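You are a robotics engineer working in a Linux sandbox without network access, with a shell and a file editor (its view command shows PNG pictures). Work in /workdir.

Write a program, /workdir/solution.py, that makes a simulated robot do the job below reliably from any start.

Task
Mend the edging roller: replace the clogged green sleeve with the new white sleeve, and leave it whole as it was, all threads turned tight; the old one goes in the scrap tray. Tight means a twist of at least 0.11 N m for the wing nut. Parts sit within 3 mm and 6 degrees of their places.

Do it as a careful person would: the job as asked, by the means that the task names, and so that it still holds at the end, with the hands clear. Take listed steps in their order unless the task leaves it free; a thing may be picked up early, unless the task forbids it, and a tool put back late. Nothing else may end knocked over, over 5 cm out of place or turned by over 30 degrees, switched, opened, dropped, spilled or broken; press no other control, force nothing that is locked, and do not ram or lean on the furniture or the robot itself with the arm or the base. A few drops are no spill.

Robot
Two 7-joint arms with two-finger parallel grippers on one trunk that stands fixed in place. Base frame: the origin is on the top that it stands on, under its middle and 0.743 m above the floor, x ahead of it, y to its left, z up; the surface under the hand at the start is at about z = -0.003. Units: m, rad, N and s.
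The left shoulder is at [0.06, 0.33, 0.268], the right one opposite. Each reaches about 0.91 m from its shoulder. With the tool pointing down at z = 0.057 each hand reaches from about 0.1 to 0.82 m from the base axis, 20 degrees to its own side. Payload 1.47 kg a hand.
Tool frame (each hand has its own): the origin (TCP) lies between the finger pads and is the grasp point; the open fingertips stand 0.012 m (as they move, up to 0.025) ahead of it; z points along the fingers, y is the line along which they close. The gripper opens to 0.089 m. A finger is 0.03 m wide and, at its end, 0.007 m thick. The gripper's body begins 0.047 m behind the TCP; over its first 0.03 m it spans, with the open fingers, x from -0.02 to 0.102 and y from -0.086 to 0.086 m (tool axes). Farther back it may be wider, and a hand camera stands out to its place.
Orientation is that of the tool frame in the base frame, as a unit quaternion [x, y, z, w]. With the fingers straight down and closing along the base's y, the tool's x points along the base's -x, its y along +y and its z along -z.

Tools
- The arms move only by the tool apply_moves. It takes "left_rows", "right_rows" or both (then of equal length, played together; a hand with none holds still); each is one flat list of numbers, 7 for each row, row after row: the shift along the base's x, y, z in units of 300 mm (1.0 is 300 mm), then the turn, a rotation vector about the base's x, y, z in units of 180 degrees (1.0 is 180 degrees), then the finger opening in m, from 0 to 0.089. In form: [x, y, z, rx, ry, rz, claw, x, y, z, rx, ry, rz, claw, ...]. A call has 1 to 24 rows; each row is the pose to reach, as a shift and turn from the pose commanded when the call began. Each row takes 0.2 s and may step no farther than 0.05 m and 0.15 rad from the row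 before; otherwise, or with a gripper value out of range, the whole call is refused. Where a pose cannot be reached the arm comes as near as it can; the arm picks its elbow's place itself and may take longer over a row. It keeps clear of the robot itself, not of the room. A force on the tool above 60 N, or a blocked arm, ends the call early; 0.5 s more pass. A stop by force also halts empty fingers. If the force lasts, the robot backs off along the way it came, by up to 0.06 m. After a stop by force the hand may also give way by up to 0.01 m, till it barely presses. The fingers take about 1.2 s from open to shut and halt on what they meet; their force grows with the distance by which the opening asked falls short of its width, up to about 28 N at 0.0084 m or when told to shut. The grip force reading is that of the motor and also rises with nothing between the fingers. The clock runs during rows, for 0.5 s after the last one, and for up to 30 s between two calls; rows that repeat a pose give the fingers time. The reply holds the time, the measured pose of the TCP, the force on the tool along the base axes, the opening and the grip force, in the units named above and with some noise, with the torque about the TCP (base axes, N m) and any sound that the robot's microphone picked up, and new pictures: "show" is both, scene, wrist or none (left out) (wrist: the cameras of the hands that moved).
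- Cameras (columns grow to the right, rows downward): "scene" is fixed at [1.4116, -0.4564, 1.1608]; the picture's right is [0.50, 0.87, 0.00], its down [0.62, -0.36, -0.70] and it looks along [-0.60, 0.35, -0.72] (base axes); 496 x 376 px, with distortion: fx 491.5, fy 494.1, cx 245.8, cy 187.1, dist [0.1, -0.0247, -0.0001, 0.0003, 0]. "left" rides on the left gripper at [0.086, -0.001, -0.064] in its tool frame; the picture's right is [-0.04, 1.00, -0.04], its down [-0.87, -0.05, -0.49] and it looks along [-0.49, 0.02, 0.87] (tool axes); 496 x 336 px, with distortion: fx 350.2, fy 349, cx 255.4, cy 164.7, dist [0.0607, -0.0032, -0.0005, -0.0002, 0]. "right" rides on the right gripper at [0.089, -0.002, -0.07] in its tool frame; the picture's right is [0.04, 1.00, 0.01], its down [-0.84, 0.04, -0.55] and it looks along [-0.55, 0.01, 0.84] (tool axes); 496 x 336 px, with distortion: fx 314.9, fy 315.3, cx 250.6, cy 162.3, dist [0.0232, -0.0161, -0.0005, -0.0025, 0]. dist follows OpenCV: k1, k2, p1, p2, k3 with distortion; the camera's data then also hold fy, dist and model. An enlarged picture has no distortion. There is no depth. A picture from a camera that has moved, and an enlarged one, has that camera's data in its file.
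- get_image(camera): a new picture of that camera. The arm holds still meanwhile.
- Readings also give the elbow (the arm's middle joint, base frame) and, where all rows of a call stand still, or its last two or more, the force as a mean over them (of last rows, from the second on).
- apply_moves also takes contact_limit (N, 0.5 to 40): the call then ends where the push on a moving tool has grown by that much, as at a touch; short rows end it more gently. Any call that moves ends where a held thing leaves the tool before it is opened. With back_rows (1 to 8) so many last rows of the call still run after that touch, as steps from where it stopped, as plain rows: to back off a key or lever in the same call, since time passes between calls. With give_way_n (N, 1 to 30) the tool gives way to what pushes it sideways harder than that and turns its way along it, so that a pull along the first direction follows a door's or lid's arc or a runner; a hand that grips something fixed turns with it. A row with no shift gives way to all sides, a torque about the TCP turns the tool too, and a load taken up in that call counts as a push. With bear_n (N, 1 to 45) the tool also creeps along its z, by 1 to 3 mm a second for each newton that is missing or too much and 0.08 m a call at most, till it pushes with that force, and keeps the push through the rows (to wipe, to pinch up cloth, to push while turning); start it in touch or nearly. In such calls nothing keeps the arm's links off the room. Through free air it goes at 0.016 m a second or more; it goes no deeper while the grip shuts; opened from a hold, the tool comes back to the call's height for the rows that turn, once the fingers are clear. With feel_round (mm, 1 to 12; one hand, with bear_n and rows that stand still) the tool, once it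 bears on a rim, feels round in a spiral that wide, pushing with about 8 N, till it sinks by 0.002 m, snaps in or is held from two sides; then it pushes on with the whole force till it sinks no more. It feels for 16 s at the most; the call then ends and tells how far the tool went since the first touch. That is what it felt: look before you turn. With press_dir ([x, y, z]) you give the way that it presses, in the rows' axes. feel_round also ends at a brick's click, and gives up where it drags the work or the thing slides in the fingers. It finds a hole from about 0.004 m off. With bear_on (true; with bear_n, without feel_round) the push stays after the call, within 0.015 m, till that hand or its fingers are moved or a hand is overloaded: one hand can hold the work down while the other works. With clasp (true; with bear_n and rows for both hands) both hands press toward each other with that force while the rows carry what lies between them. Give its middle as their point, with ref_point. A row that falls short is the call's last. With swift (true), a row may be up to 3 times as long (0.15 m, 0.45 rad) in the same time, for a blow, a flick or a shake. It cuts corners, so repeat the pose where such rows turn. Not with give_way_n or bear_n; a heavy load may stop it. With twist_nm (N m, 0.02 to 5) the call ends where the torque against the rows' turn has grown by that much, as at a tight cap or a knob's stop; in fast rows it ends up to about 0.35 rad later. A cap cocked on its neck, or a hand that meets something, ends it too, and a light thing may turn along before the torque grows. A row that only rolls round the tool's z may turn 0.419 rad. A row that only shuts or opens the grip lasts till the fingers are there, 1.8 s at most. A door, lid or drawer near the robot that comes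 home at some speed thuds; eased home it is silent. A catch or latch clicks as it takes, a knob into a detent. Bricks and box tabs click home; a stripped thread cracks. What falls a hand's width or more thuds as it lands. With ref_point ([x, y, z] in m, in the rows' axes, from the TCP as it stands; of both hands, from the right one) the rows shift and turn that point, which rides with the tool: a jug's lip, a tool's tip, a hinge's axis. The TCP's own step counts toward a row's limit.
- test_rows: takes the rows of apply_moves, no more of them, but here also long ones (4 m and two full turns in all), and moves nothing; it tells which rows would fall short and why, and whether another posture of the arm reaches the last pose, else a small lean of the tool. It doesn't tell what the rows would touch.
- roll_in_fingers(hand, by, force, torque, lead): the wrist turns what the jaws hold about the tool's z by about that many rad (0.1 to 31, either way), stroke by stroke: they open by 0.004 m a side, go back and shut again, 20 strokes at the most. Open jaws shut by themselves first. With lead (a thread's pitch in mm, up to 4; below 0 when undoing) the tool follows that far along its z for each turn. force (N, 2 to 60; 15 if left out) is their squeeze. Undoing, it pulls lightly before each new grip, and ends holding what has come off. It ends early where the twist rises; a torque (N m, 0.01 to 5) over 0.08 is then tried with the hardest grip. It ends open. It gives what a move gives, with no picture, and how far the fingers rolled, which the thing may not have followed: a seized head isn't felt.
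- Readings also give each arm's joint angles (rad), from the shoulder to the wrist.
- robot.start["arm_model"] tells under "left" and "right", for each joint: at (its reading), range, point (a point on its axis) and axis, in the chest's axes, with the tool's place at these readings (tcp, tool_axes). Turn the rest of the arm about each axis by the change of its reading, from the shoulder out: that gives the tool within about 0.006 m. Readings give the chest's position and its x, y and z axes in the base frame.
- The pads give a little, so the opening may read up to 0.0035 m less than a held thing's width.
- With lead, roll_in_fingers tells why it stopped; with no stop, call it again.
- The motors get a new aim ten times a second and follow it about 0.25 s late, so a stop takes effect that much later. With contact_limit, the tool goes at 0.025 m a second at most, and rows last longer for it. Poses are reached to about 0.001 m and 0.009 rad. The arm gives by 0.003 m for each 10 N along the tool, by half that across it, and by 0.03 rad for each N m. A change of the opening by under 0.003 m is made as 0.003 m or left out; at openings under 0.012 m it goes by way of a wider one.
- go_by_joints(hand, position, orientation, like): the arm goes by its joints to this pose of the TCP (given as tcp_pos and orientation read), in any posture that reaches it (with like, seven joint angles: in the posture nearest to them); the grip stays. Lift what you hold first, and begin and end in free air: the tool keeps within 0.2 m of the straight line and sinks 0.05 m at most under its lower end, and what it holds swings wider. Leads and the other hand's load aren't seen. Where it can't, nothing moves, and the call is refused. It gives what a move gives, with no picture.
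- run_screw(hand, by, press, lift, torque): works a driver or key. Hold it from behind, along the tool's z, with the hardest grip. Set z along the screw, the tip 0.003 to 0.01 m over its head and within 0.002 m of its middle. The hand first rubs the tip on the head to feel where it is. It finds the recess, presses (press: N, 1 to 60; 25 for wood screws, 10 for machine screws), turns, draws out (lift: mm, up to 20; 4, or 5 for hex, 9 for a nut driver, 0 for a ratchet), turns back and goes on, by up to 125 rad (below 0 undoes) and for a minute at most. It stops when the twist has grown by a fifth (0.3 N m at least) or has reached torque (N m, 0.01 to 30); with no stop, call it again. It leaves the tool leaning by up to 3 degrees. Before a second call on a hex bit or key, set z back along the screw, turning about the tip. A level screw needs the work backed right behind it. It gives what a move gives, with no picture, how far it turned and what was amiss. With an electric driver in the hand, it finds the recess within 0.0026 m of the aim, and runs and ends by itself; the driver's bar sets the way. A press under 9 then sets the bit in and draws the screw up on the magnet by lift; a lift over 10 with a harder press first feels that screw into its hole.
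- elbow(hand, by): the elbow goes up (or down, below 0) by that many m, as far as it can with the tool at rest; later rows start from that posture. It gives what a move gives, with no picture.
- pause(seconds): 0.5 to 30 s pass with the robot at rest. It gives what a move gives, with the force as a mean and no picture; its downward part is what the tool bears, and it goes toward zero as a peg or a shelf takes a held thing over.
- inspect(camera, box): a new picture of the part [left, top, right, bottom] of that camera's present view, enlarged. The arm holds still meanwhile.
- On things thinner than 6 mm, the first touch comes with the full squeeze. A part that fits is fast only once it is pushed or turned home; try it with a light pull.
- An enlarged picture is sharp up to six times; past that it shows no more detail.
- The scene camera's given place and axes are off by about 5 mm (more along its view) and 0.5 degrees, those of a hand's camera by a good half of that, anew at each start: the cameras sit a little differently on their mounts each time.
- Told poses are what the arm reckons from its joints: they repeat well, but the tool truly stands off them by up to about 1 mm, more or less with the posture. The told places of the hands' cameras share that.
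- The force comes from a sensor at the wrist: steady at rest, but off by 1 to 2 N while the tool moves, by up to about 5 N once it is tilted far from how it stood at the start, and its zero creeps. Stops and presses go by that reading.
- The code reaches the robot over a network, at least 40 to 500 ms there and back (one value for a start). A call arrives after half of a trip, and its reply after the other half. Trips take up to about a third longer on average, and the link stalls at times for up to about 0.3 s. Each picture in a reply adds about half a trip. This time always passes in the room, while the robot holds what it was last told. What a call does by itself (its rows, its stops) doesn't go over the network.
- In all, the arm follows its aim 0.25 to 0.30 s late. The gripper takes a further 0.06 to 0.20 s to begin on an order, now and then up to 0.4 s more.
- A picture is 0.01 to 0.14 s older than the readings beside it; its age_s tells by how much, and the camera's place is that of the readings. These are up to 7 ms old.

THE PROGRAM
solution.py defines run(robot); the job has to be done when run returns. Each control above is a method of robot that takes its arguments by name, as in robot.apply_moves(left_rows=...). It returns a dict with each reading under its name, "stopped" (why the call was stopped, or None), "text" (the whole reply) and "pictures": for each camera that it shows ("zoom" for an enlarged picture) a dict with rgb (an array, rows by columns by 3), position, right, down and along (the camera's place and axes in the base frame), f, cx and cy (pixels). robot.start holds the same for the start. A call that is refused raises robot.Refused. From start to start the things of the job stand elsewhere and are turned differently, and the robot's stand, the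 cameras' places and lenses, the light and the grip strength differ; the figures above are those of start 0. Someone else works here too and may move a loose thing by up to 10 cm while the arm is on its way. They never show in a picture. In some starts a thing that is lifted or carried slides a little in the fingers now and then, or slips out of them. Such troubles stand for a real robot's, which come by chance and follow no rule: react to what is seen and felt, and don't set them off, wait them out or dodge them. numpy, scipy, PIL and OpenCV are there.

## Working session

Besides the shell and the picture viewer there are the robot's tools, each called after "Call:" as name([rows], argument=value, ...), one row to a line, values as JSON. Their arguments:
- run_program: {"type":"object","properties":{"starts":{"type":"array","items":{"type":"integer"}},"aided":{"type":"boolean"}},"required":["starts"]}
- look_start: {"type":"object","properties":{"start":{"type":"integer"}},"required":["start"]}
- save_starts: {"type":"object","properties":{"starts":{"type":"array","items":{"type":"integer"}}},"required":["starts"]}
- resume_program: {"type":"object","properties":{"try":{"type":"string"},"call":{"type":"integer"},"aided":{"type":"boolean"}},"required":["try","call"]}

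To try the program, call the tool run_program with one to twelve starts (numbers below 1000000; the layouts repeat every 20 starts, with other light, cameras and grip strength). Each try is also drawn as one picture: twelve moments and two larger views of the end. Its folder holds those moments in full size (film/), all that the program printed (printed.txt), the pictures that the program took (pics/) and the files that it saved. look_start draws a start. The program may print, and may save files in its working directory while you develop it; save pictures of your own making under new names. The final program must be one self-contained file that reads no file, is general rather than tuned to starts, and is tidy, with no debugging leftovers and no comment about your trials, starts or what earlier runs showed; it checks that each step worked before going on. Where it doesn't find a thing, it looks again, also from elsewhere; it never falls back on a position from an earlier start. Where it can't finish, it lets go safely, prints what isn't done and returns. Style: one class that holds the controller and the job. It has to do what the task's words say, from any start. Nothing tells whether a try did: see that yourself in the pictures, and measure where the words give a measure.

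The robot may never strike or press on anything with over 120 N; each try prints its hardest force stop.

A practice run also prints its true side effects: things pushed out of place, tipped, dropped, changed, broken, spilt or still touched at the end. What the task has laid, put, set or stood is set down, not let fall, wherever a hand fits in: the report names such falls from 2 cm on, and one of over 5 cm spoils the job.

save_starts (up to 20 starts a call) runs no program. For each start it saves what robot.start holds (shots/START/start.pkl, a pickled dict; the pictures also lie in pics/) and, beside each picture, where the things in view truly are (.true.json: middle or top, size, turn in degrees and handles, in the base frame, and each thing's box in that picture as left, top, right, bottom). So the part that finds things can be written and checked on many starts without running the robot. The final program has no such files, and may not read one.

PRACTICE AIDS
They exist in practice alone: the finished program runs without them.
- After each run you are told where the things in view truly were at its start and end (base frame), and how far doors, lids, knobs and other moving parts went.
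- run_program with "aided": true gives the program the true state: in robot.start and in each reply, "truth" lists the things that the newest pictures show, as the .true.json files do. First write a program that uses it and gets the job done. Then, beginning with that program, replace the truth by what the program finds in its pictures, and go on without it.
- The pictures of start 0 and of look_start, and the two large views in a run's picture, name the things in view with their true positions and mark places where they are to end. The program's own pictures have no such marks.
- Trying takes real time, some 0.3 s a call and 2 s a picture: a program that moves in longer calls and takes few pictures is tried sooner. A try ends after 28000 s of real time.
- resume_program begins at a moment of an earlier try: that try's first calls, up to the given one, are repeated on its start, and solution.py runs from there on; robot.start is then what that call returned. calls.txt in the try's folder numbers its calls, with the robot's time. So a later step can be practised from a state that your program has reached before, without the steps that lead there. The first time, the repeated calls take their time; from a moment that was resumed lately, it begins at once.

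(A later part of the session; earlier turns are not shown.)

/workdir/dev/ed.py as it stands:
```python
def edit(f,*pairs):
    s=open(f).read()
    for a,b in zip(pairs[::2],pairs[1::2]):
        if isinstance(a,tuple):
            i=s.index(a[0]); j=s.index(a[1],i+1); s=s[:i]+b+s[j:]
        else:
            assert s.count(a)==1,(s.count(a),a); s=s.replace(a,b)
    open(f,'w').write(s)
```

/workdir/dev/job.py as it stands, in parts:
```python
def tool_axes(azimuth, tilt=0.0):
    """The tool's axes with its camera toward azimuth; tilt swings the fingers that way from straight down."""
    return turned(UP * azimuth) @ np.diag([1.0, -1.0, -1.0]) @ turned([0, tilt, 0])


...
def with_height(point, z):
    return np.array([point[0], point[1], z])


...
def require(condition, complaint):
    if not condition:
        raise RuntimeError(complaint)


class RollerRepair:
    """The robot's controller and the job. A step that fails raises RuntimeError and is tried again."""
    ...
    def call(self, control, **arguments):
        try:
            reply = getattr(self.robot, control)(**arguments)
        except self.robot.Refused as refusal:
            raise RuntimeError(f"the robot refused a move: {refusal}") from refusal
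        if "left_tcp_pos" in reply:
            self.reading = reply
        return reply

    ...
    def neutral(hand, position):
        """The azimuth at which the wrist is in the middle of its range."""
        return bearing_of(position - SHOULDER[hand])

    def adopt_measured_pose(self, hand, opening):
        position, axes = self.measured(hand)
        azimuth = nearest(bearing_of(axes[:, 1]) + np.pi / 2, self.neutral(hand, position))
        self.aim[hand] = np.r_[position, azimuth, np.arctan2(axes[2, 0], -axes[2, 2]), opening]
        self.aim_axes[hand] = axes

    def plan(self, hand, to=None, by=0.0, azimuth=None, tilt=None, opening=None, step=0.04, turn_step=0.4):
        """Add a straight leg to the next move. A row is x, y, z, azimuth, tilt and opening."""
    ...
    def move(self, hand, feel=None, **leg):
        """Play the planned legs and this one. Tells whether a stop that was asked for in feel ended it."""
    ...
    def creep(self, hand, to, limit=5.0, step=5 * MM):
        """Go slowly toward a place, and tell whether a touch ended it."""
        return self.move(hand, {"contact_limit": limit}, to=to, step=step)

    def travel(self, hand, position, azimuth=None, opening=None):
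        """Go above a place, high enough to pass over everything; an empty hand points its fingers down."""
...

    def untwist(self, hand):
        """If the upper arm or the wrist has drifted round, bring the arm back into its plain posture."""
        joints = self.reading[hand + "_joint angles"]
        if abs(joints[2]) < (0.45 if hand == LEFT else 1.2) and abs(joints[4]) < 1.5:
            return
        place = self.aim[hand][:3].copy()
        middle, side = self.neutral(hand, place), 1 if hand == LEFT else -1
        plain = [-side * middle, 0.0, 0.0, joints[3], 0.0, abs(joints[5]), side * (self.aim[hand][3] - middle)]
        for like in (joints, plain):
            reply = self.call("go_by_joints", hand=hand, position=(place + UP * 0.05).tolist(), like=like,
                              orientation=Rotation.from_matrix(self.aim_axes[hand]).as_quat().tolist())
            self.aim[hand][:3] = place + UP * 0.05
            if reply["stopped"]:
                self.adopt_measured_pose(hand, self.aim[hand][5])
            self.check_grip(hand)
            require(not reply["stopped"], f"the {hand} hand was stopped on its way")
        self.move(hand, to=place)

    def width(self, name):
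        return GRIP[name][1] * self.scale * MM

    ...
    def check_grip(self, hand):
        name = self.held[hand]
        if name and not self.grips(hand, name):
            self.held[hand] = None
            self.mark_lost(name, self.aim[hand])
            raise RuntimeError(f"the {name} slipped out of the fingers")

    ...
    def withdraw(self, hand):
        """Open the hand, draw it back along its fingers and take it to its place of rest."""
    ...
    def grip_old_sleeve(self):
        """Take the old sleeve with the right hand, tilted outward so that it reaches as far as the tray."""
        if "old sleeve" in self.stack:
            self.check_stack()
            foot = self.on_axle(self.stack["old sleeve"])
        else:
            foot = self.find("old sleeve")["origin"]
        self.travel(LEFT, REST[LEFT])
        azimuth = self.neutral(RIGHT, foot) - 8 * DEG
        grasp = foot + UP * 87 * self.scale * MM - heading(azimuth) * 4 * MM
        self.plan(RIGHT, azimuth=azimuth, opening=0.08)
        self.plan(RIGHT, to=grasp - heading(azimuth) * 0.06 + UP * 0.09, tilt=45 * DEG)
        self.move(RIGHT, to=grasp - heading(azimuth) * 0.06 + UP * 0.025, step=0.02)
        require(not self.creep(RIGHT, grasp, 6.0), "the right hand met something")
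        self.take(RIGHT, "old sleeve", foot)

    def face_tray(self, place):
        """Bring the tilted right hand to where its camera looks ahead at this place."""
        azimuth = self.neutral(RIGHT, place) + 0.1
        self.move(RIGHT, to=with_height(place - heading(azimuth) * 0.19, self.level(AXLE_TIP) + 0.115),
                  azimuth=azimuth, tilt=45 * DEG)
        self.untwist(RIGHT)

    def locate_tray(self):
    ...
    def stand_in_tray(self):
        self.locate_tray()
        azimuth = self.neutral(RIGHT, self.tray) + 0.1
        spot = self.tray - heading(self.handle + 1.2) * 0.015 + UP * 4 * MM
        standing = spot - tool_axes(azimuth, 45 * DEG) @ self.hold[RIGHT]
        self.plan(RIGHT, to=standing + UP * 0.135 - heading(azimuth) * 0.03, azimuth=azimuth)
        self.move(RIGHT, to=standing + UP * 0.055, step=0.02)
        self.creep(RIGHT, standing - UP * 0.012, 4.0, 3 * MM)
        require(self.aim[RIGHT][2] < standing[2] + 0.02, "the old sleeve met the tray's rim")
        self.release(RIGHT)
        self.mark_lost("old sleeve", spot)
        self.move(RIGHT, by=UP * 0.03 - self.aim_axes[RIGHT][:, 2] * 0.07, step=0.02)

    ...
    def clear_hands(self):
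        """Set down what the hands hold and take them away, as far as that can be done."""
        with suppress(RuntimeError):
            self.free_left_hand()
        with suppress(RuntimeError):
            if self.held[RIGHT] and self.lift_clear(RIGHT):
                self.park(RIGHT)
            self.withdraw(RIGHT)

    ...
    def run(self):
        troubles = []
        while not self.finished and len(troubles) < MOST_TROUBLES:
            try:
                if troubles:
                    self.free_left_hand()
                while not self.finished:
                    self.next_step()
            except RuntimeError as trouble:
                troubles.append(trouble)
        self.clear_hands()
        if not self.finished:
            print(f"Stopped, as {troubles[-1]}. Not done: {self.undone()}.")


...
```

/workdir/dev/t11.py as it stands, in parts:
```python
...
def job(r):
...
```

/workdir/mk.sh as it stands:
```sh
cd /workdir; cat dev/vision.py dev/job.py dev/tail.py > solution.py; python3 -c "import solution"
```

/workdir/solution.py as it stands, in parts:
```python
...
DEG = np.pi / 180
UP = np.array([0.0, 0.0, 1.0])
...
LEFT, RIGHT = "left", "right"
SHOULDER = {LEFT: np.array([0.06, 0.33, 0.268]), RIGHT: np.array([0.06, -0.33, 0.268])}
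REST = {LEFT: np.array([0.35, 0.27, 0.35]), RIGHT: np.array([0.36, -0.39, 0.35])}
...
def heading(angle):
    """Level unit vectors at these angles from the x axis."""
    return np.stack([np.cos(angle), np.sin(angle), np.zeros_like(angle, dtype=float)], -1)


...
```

```bash
cd /workdir && cat > tmp/e.py <<'EOF'
import sys; sys.path.insert(0,'dev')
from ed import edit
edit('dev/job.py',
'''        try:
            reply = getattr(self.robot, control)(**arguments)
        except self.robot.Refused as refusal:
            raise RuntimeError(f"the robot refused a move: {refusal}") from refusal
''','''        reply = getattr(self.robot, control)(**arguments)
''',
('    def untwist(','    def width('),'''    def swing(self, hand, position, azimuth, tilt, like=None):
        """Go to a pose by the joints, if there is a way; the posture is the one given, or all in one plane."""
        joints = self.reading[hand + "_joint angles"]
        middle, side = self.neutral(hand, position), 1 if hand == LEFT else -1
        plain = [-side * middle, 0.0, 0.0, joints[3], 0.0, joints[5], side * (azimuth - middle)]
        with suppress(self.robot.Refused):
            reply = self.call("go_by_joints", hand=hand, position=position.tolist(), like=like or plain,
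                              orientation=Rotation.from_matrix(tool_axes(azimuth, tilt)).as_quat().tolist())
            self.aim[hand][:5], self.aim_axes[hand] = [*position, azimuth, tilt], tool_axes(azimuth, tilt)
            if reply["stopped"]:
                self.adopt_measured_pose(hand, self.aim[hand][5])
            self.check_grip(hand)
            require(not reply["stopped"], f"the {hand} hand was stopped on its way")

    def untwist(self, hand):
        """If the upper arm has drifted round, turn it back, lest the shoulder reach its stop."""
        joints = self.reading[hand + "_joint angles"]
        if abs(joints[2]) > 0.45:
            aim = self.aim[hand].copy()
            for like in (joints, None):
                self.swing(hand, aim[:3] + UP * 0.05, *aim[3:5], like)
            self.move(hand, to=aim[:3])

''',
'''        azimuth = self.neutral(RIGHT, foot) - 8 * DEG
''','''        azimuth = self.neutral(RIGHT, foot)
''',
'''        self.plan(RIGHT, azimuth=azimuth, opening=0.08)
        self.plan(RIGHT, to=grasp - heading(azimuth) * 0.06 + UP * 0.09, tilt=45 * DEG)
''','''        self.swing(RIGHT, with_height(grasp - heading(azimuth) * 0.06, REST[RIGHT][2]), azimuth, 0.0)
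        self.plan(RIGHT, to=grasp - heading(azimuth) * 0.06 + UP * 0.09, azimuth=azimuth, tilt=45 * DEG, opening=0.08)
''',
'self.neutral(RIGHT, place) + 0.1','self.neutral(RIGHT, place)',
'self.neutral(RIGHT, self.tray) + 0.1','self.neutral(RIGHT, self.tray)',
'''azimuth=azimuth, tilt=45 * DEG)
        self.untwist(RIGHT)
''','''azimuth=azimuth, tilt=45 * DEG)
''',
'except RuntimeError as trouble:','except (RuntimeError, self.robot.Refused) as trouble:')
s=open('dev/job.py').read().replace('suppress(RuntimeError)','suppress(RuntimeError, self.robot.Refused)'); open('dev/job.py','w').write(s)
EOF
python3 tmp/e.py && ./mk.sh && cat >> solution.py <<'EOF'

def run(robot):
    j=RollerRepair(robot); J=lambda: np.array(j.reading['right_joint angles'])
    j.travel(RIGHT,REST[RIGHT],-70*DEG)
    for r,rt in ((.43,.72),(.48,.77),(.53,.80),(.60,.84)):
        az=18*DEG; g=with_height(SHOULDER[RIGHT]+heading(az)*r,.125)
        j.swing(RIGHT,with_height(g-heading(az)*.06,.35),az,0.); a=J()
        j.plan(RIGHT,to=g-heading(az)*.06+UP*.09,tilt=45*DEG); j.move(RIGHT,to=g-heading(az)*.06+UP*.025,step=.02); j.creep(RIGHT,g); b=J()
        j.creep(RIGHT,g+UP*.165); c=J()
        t=with_height(SHOULDER[RIGHT]+heading(az-15*DEG)*rt,0); j.face_tray(t); d=J()
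        j.plan(RIGHT,to=t+UP*.225-heading(az-15*DEG)*.04-heading(1.5)*.014); j.move(RIGHT,to=t+UP*.145-heading(1.2)*.015,step=.02); e=J()
        j.face_tray(t); j.withdraw(RIGHT)
        print(r,a,b,c,'\n    ',d,e,J())
EOF
```

```text
(no output)
```

Call:
run_program(starts=[19], aided=true)

```text
start 19: the program ran to its end; ended at 115 s after 41 calls; force stops 0; side effects: none; picture: runs/013_start19/film.png
truly, at the start (base frame, m): new white sleeve middle [0.238, 0.141, 0.057], turned 142.0 degrees; black end plug middle [0.411, 0.057, 0.146], turned 6.0 degrees; yellow edge guard middle [0.411, 0.057, 0.164], turned 6.0 degrees; brass spacer middle [0.411, 0.057, 0.175], turned 6.0 degrees; wing nut middle [0.411, 0.057, 0.192], turned -75.0 degrees; clogged green sleeve middle [0.411, 0.057, 0.096], turned 6.0 degrees; roller scrap top [0.747, 0.094, 0.009], turned 6.0 degrees
truly, at the end (base frame, m): new white sleeve middle [0.238, 0.141, 0.057], turned 142.0 degrees; black end plug middle [0.411, 0.057, 0.146], turned 6.0 degrees; yellow edge guard middle [0.411, 0.057, 0.164], turned 6.0 degrees; brass spacer middle [0.411, 0.057, 0.175], turned 6.0 degrees; wing nut middle [0.411, 0.057, 0.192], turned -75.0 degrees; clogged green sleeve middle [0.411, 0.057, 0.096], turned 6.0 degrees; roller scrap top [0.747, 0.094, 0.009], turned 6.0 degrees
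0.43 [ 0.3 -0.4  0.   2.1  0.   1.5 -0. ] [ 0.3 -0.  -0.   2.9  0.  -0.6 -0. ] [ 0.3 -0.6  0.   2.8  0.   0.2 -0. ] 
     [ 0.1 -0.2 -0.   2.5 -0.   0.1  0. ] [ 0.   0.6  0.   1.9  0.2 -0.1 -0.2] [ 0.1 -0.6 -0.2  2.2 -0.1  1.5 -0.1]
0.48 [ 0.3 -0.2  0.   1.9  0.   1.4 -0. ] [ 0.4  0.1 -0.   2.8 -0.  -0.5  0. ] [ 0.3 -0.4 -0.   2.6 -0.   0.1  0. ] 
     [ 0.2 -0.1 -0.1  2.3 -0.   0.1  0. ] [ 0.1  0.7 -0.   1.6  0.2  0.  -0.2] [ 0.1 -0.6 -0.2  2.2 -0.1  1.5 -0.1]
0.53 [ 0.3 -0.   0.   1.7  0.   1.4  0. ] [ 0.4  0.2 -0.1  2.6 -0.1 -0.4  0.1] [ 0.3 -0.2 -0.   2.5  0.   0.1 -0. ] 
     [ 0.2  0.  -0.1  2.2  0.   0.1  0. ] [ 0.1  0.8 -0.   1.4  0.1  0.1 -0.1] [ 0.1 -0.6 -0.2  2.2 -0.1  1.5 -0.1]
0.6 [ 0.3  0.2  0.   1.4  0.   1.5 -0. ] [ 0.4  0.4 -0.1  2.3 -0.1 -0.3  0.1] [ 0.1  0.   0.2  2.2  0.   0.1 -0. ] 
     [-0.   0.2  0.1  2.  -0.   0.2  0. ] [ 0.   1.   0.   1.1  0.   0.2 -0. ] [-0.1 -0.6 -0.1  2.2 -0.1  1.5 -0.2]
```

```bash
cd /workdir && cat mk.sh && cat dev/vision.py
```

```text
cd /workdir; cat dev/vision.py dev/job.py dev/tail.py > solution.py; python3 -c "import solution"
"""Replace the clogged sleeve of an edging roller.

The left hand, fingers down, takes the parts off the upright axle, parks them on the board and
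puts them back. The right hand holds the old sleeve while the plug is drawn, and scraps it.
Parts are found by matching their outlines with the edges in the hand cameras' pictures.
"""
from contextlib import suppress

import cv2
import numpy as np
from scipy.ndimage import map_coordinates
from scipy.optimize import least_squares
from scipy.spatial.transform import Rotation

MM = 0.001
DEG = np.pi / 180
UP = np.array([0.0, 0.0, 1.0])
UPRIGHT = np.eye(3)
LEVEL = np.eye(3)[:2]

# Proportions of the parts in mm, as (height, outer radius) from the foot up, and their bores.
# The roller's actual size is measured and scales them all.
SLEEVE = [(0, 22), (4, 27.2), (96, 27.2), (100, 22)]
PROFILE = {
    "axle": [(34, 3), (178.5, 3), (180, 2)],
    "hub": [(0, 23), (4, 23), (4, 17.5), (14.8, 17.5), (18, 14.5)],
    "old sleeve": SLEEVE,
    "new sleeve": SLEEVE,
    "plug": [(0, 14.5), (3, 17.5), (14, 17.5), (14, 23), (22, 23), (23, 22)],
    "guard": [(0, 29), (3, 29), (3, 11.9), (12, 11)],
    "spacer": [(0, 8.8), (8.4, 8.8), (9, 8.4)],
    "nut": [(0, 7.3), (11.4, 6)],
}
BORE = {"axle": 0, "hub": 3.3, "old sleeve": 17.8, "new sleeve": 17.8, "plug": 3.1, "guard": 3.4,
        "spacer": 3.3, "nut": 3.2}
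WING = np.array([(6.4, 3.2), (11.5, 3.5), (18.3, 12.4), (17.5, 18.9), (14.9, 20.6), (9.2, 19), (5.6, 11.9)])
WING_THICKNESS = 3.2
TRAY_RIM = 0.032
# Height of each part's foot above the board in the finished roller.
SEAT = {"axle": 0, "hub": 34, "old sleeve": 38, "new sleeve": 38, "plug": 124, "guard": 147,
        "spacer": 159, "nut": 169}
MENDED = ["axle", "hub", "new sleeve", "plug", "guard", "spacer", "nut"]
AXLE_TIP = 180
GUARD_DISC = 150
SCALES = np.arange(0.88, 1.13, 0.04)
RADIUS = {"old sleeve": 28, "new sleeve": 28, "plug": 23, "guard": 29, "spacer": 9, "nut": 19}
# The least score of an outline in a close view that counts as seeing the part.
LEAST_SCORE = {"old sleeve": 0.36, "new sleeve": 0.36, "plug": 0.38, "guard": 0.42, "spacer": 0.46, "nut": 0.25}
# The ways in which a part can rest: how far its axis leans (degrees), and the height of its middle.
RESTS = {"old sleeve": [(0, 50)], "new sleeve": [(0, 50)], "plug": [(0, 11.5)], "guard": [(0, 6)],
         "spacer": [(0, 4.5)], "nut": [(0, 5.7)]}
# Where a part is gripped from above: the fingertips' height over its foot, and its width there.
GRIP = {"old sleeve": (81, 53), "new sleeve": (81, 53), "plug": (16.2, 45), "guard": (5.5, 22.6),
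        "spacer": (2.2, 18), "nut": (13.5, 3.1)}
# How far above its seat a part may stop when it is lowered lightly over the axle.
SLACK = {"hub": 0, "new sleeve": 3, "plug": 15, "guard": 3, "spacer": 3, "nut": 11}
# Upright cylinders round the stack, the frame, the vice and their base: place along and across
# the handle, radius and top.
FRAME = [(0, 0, 30, 190), (42, 0, 6, 95), (80, 0, 10, 100), (120, 0, 15, 110), (200, 0, 70, 120),
         *((u, v, 36, 19) for u in (-25, 20, 65, 110) for v in (-28, 28))]
PITCH = 1.2 * MM
SNUG, TIGHT = 0.055, 0.24      # N m: the nut begins to bear; it is tight, with a margin over what is asked
MOST_STROKES = 24
MOST_TROUBLES = 14

LEFT, RIGHT = "left", "right"
SHOULDER = {LEFT: np.array([0.06, 0.33, 0.268]), RIGHT: np.array([0.06, -0.33, 0.268])}
REST = {LEFT: np.array([0.35, 0.27, 0.35]), RIGHT: np.array([0.36, -0.39, 0.35])}
VANTAGES = np.array([[0.32, 0.04, 0.41], [0.42, 0.2, 0.41], [0.45, -0.08, 0.41], [0.2, 0.04, 0.41]])
WIDE_OPEN = 0.089
BACKLASH = 0.6 * MM
ROLL_RANGE = 145 * DEG
AMPLE = 0.018


def unit(v):
    return v / np.maximum(np.linalg.norm(v, axis=-1, keepdims=True), 1e-12)


def turned(rotation_vector):
    return Rotation.from_rotvec(rotation_vector).as_matrix()


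def heading(angle):
    """Level unit vectors at these angles from the x axis."""
    return np.stack([np.cos(angle), np.sin(angle), np.zeros_like(angle, dtype=float)], -1)


def make_view(picture, error=np.zeros(6)):
    """A picture as a pinhole view, corrected for the camera's error (shift and turn in its own axes)."""
    focal = np.array([picture["f"], picture.get("fy", picture["f"])])
    centre = np.array([picture["cx"], picture["cy"]])
    rgb = picture["rgb"]
    if picture.get("dist") is not None:
        matrix = np.array([[focal[0], 0, centre[0]], [0, focal[1], centre[1]], [0, 0, 1]])
        rgb = cv2.undistort(rgb, matrix, np.array(picture["dist"], float))
    axes = np.column_stack([picture["right"], picture["down"], picture["along"]])
    view = {"rgb": rgb, "eye": np.array(picture["position"]), "axes": axes, "focal": focal, "centre": centre}
    smooth = cv2.GaussianBlur(np.log(rgb.astype(np.float32) + 25), (0, 0), 1.0)
    gx, gy = cv2.Sobel(smooth, -1, 1, 0), cv2.Sobel(smooth, -1, 0, 1)
    energy = (gx * gx + gy * gy).sum(2)
    view["edges"] = np.dstack([(gx * gx - gy * gy).sum(2), (2 * gx * gy).sum(2)])
    view["noise"] = 6 * float(np.quantile(energy, 0.4))
    view["field"] = view["edges"] / (cv2.dilate(energy, np.ones((3, 3))) + view["noise"])[..., None]
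    return corrected(view, error)


def corrected(view, error):
    return dict(view, eye=view["eye"] + view["axes"] @ error[:3], axes=view["axes"] @ turned(error[3:]))


def project(view, points):
    local = (points - view["eye"]) @ view["axes"]
    return local[..., :2] / np.maximum(local[..., 2:], 1e-3) * view["focal"] + view["centre"]


def attitudes(name, lean):
    """The part's axes for all the distinct ways that it can be turned while it leans by this angle."""
    if abs(np.sin(lean)) < 0.1:
        span = 180 if name == "nut" else 1
    else:
        span = 360 if name in ("nut", "plug") else 180
    return [turned(UP * yaw * DEG) @ turned([lean, 0, 0]) for yaw in range(0, span, 4)]


def inside(name, points):
    """Which points (mm, in the part's own frame) lie in its material."""
    heights, radii = np.array(PROFILE[name], float).T
    r, z = np.hypot(points[..., 0], points[..., 1]), points[..., 2]
    solid = (r < np.interp(z, heights, radii, left=0, right=0) - 0.1) & (r > BORE[name] + 0.1)
    if name == "nut":
        x = np.abs(points[..., 0])
        low = np.interp(x, *WING[:3].T, left=99, right=99)
        high = np.interp(x, *WING[:1:-1].T)
        solid |= (np.abs(points[..., 1]) < WING_THICKNESS / 2 - 0.1) & (z > low + 0.1) & (z < high - 0.1)
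    return solid


def part_edges(name, eye, spacing):
    """Points and tangents along a part's rims and silhouette for an eye in its own frame (mm)."""
    profile = PROFILE[name]
    rims = [(profile[0][0], BORE[name]), (profile[-1][0], BORE[name])]
    if profile is not SLEEVE:
        rims += profile
    points, tangents, lines = [], [], []
    for z, r in rims:
        if r > 0:
            around = heading(np.linspace(0, 2 * np.pi, int(2 * np.pi * np.sqrt(12 * r) / spacing), endpoint=False))
            points.append(around * r + UP * z)
            tangents.append(np.cross(UP, around))
    bearing, distance = np.arctan2(eye[1], eye[0]), np.hypot(eye[0], eye[1])
    for (z0, r0), (z1, r1) in zip(profile, profile[1:]):
        if z1 - z0 > 5:
            grazing = (r0 + (r1 - r0) * (eye[2] - z0) / (z1 - z0)) / max(distance, 1e-6)
            if abs(grazing) < 1:
                for side in heading(bearing + np.array([-1, 1]) * np.arccos(grazing)):
                    lines.append((side * r0 + UP * z0, side * r1 + UP * z1))
    if name == "nut":
        for x_sign in (-1, 1):
            for y in (-WING_THICKNESS / 2, WING_THICKNESS / 2):
                corners = np.array([(x_sign * x, y, z) for x, z in WING])
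                lines += zip(corners, corners[1:])
    for a, b in lines:
        count = int(np.clip(np.linalg.norm(b - a) / spacing, 1, 40 / spacing))
        points.append(a + np.outer((np.arange(count) + 0.5) / count, b - a))
        tangents.append(np.tile(unit(b - a), (count, 1)))
    return np.vstack(points), np.vstack(tangents)


def in_fingers(points, gap):
    """Which points (tool frame) lie in the fingers, with a small margin."""
    x, y, z = np.abs(points[..., 0]), np.abs(points[..., 1]) - gap / 2, fingertip(gap) - points[..., 2]
    return (x < 16.5 * MM) & (z > -0.5 * MM) & (y > -0.3 * MM) & (y < np.where(z < 14 * MM, 8 * MM, 16 * MM))


def fingertip(gap):
    """How far the fingertips stand ahead of the TCP at this opening; they swing on links."""
    return np.sqrt(0.055 ** 2 - (gap / 2 - 0.009) ** 2) - 0.030


def outline(view, model, origin, axes, scale, spacing):
    """The edges of a model ({part: height of its foot}) that this view can see, in the model's frame (m)."""
    eye = (view["eye"] - origin) @ axes / (scale * MM)
    edges = [part_edges(name, eye - UP * foot, spacing) for name, foot in model.items()]
    points = np.vstack([p + UP * foot for (p, _), foot in zip(edges, model.values())])
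    tangents = np.vstack([t for _, t in edges])
    rays = points[:, None] + unit(eye - points)[:, None] * np.geomspace(0.7, 110, 60)[:, None]
    hidden = np.any([inside(name, rays - UP * foot).any(1) for name, foot in model.items()], 0)
    if "hand" in view:
        tcp, tool, gap = view["hand"]
        hidden |= in_fingers((origin + rays @ axes.T * scale * MM - tcp) @ tool, gap).any(1)
    return points[~hidden] * MM, tangents[~hidden]


def edge_normals(view, points, tangents):
    """Pixel positions of edge points, their normals in the picture, and those at twice the angle."""
    pixels = project(view, points)
    along = unit(project(view, points + tangents * 1e-4) - pixels)
    nx, ny = along[..., 1], -along[..., 0]
    return pixels, np.stack([nx, ny], -1), np.stack([nx * nx - ny * ny, 2 * nx * ny], -1)


def grid(directions, reaches, step):
    """Shifts on a regular grid along the given directions."""
    ticks = [np.arange(-round(reach / step), round(reach / step) + 1) * step for reach in reaches]
    return np.stack(np.meshgrid(*ticks), -1).reshape(-1, len(ticks)) @ np.array(directions)


def match(view, model, origin, axes, scale, shifts, spacing=2.5):
    """How well the model's outline agrees with the picture's edges (at most 1) for each shift."""
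    points, tangents = outline(view, model, origin, axes, scale, spacing)
    if len(points) < 8:
        return np.zeros(len(shifts))
    points, tangents = origin + points @ axes.T * scale, tangents @ axes.T
    doubled = edge_normals(view, points, tangents)[2].astype(np.float32)
    to_pixels = view["axes"] @ np.array([[view["focal"][0], 0, 0], [0, view["focal"][1], 0], [*view["centre"], 1]])
    points = ((points - view["eye"]) @ to_pixels).T.astype(np.float32)
    scores = []
    for batch in np.array_split((shifts @ to_pixels).astype(np.float32), len(shifts) // 500 + 1):
        x, y, depth = (np.add.outer(batch[:, k], points[k]) for k in range(3))
        found = cv2.remap(view["field"], x / depth, y / depth, cv2.INTER_LINEAR)
        scores.append(found.reshape(len(batch), -1) @ doubled.ravel() / len(doubled))
    return np.concatenate(scores)


def scan(view, model, centre, reach, axes, scale):
    """The best score of the model within reach of centre on the same level, and where it has it."""
    step = 1.3 * np.linalg.norm(centre + UP * max(model.values()) * MM - view["eye"]) / view["focal"][0]
    shifts = grid(LEVEL, [min(reach, 0.04)] * 2, step)
    best = 0.0, centre
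    for tile in centre + grid(LEVEL, [reach] * 2, 0.0801):
        if np.all(np.abs(project(view, tile) - np.array(view["rgb"].shape[1::-1]) / 2) < 300):
            scores = match(view, model, tile, axes, scale, shifts, 3 * len(model) ** 0.5)
            if scores.max() > best[0]:
                best = scores.max(), tile + shifts[scores.argmax()]
    return best


def refine(views, model, origin, axes, scale, freedoms):
    """Fit the model to the nearest edges in the views.

    Each row of freedoms is one way in which the fit may change, sized by its likely amount: the
    model's shift (3), turn (3) and scale (1), then the camera's error (6). Returns the fit, with
    the share of the outline that lies on an edge as its quality.
    """
    def placed(amounts):
        change = amounts @ freedoms
        return origin + change[:3], turned(change[3:6]) @ axes, scale + change[6], change[7:]

    def misfits(amounts, pairs):
        at, turn, size, error = placed(amounts)
        return np.concatenate([((project(corrected(view, error), at + points @ turn.T * size) - found) * normals).sum(1)
                               for view, points, found, normals in pairs])

    amounts = np.zeros(len(freedoms))
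    for band in (5, 4, 3, 2, 2):
        at, turn, size, error = placed(amounts)
        offsets = np.arange(-band, band + 0.01, 0.25)
        pairs, total = [], 0
        for view in views:
            points, tangents = outline(corrected(view, error), model, at, turn, size, 1.0)
            pixels, normals, doubled = edge_normals(corrected(view, error), at + points @ turn.T * size, tangents @ turn.T)
            across = pixels[:, None] + normals[:, None] * offsets[:, None]
            strength = sum(map_coordinates(view["edges"][..., k], [across[..., 1], across[..., 0]], order=3, prefilter=False)
                           * doubled[:, k:k + 1] for k in range(2))
            inner = strength[:, 1:-1]
            peaks = (inner >= strength[:, :-2]) & (inner > strength[:, 2:]) & (inner > view["noise"] / 2)
            best = np.argmax(peaks * np.abs(inner) ** 0.25 * np.exp(-(offsets[1:-1] / band) ** 2), 1)
            seen = peaks.any(1)
            pairs.append((view, points[seen], (pixels + normals * offsets[best + 1, None])[seen], normals[seen]))
            total += len(points)
        for _ in range(3):
            weights = 1 / np.hypot(1, misfits(amounts, pairs) * 3 / band)
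            amounts = least_squares(lambda a: np.r_[misfits(a, pairs) * weights, a], amounts).x
    at, turn, size, error = placed(amounts)
    quality = np.sum(np.abs(misfits(amounts, pairs)) < 1.2) / max(total, 20)
    return {"origin": at, "axes": turn, "scale": size, "error": error, "quality": quality}


def freedom(shifts=(), turns=(), scale=0.0, camera=False):
    """The rows of freedoms for refine."""
    rows = [np.r_[s, np.zeros(10)] for s in shifts] + [np.r_[np.zeros(3), t, np.zeros(7)] for t in turns]
    if scale:
        rows.append(np.eye(13)[6] * scale)
    if camera:
        rows += list(np.eye(13)[7:] * np.array([2 * MM] * 3 + [0.25 * DEG] * 3)[:, None])
    return np.array(rows)


def colours(view, points):
    """Logarithmic colours of a two-dimensional table of points."""
    pixels = np.clip(project(view, points), -9, 9999).astype(np.float32)
    return np.log(cv2.remap(view["rgb"], pixels, None, cv2.INTER_LINEAR, borderMode=cv2.BORDER_REPLICATE) + 15.0)


def find_handle(view, axle, scale):
    """How clearly a red bar leads away from the axle, and its bearing."""
    bearings = np.arange(-180, 180, 0.5) * DEG
    line = axle + (heading(bearings)[:, None] * np.linspace(0.11, 0.19, 20)[:, None] + UP * 0.095) * scale

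    def redness(aside):
        colour = colours(view, line + heading(bearings + np.pi / 2)[:, None] * aside)
        return colour[..., 0] - colour[..., 1]

    bar = np.mean([redness(aside * MM) for aside in range(-10, 11, 4)], 0)
    scores = (bar - np.maximum(redness(-0.022), redness(0.022))).mean(1)
    return scores.max(), bearings[scores.argmax()]


def find_tray(view, centre, bearing, reach):
    """How clearly (at most 1) a dark rectangle of the tray's size lies near centre, and its middle."""
    cell, best = 2 * MM, (0.0, centre)
    ticks = np.arange(-reach - 0.1, reach + 0.1, cell)
    for angle in bearing + np.arange(-24, 25, 6) * DEG:
        points = centre + ticks[:, None, None] * heading(angle) + ticks[:, None] * heading(angle + np.pi / 2)
        red = colours(view, points + UP * TRAY_RIM * 0.8)[..., 0]
        scores = 0
        for axis, halves, window in ((0, range(28, 36), (61, 1)), (1, range(34, 43), (1, 49))):
            rise = cv2.blur(np.clip(np.roll(red, -2, axis) - np.roll(red, 2, axis), -0.5, 0.5), window)
            scores += np.max([np.roll(rise, -half, axis) - np.roll(rise, half, axis) for half in halves], 0) / 2
        scores, points = scores[46:-46, 46:-46], points[46:-46, 46:-46].reshape(-1, 3)
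        if scores.max() > best[0]:
            best = scores.max(), points[scores.argmax()]
    return best
```

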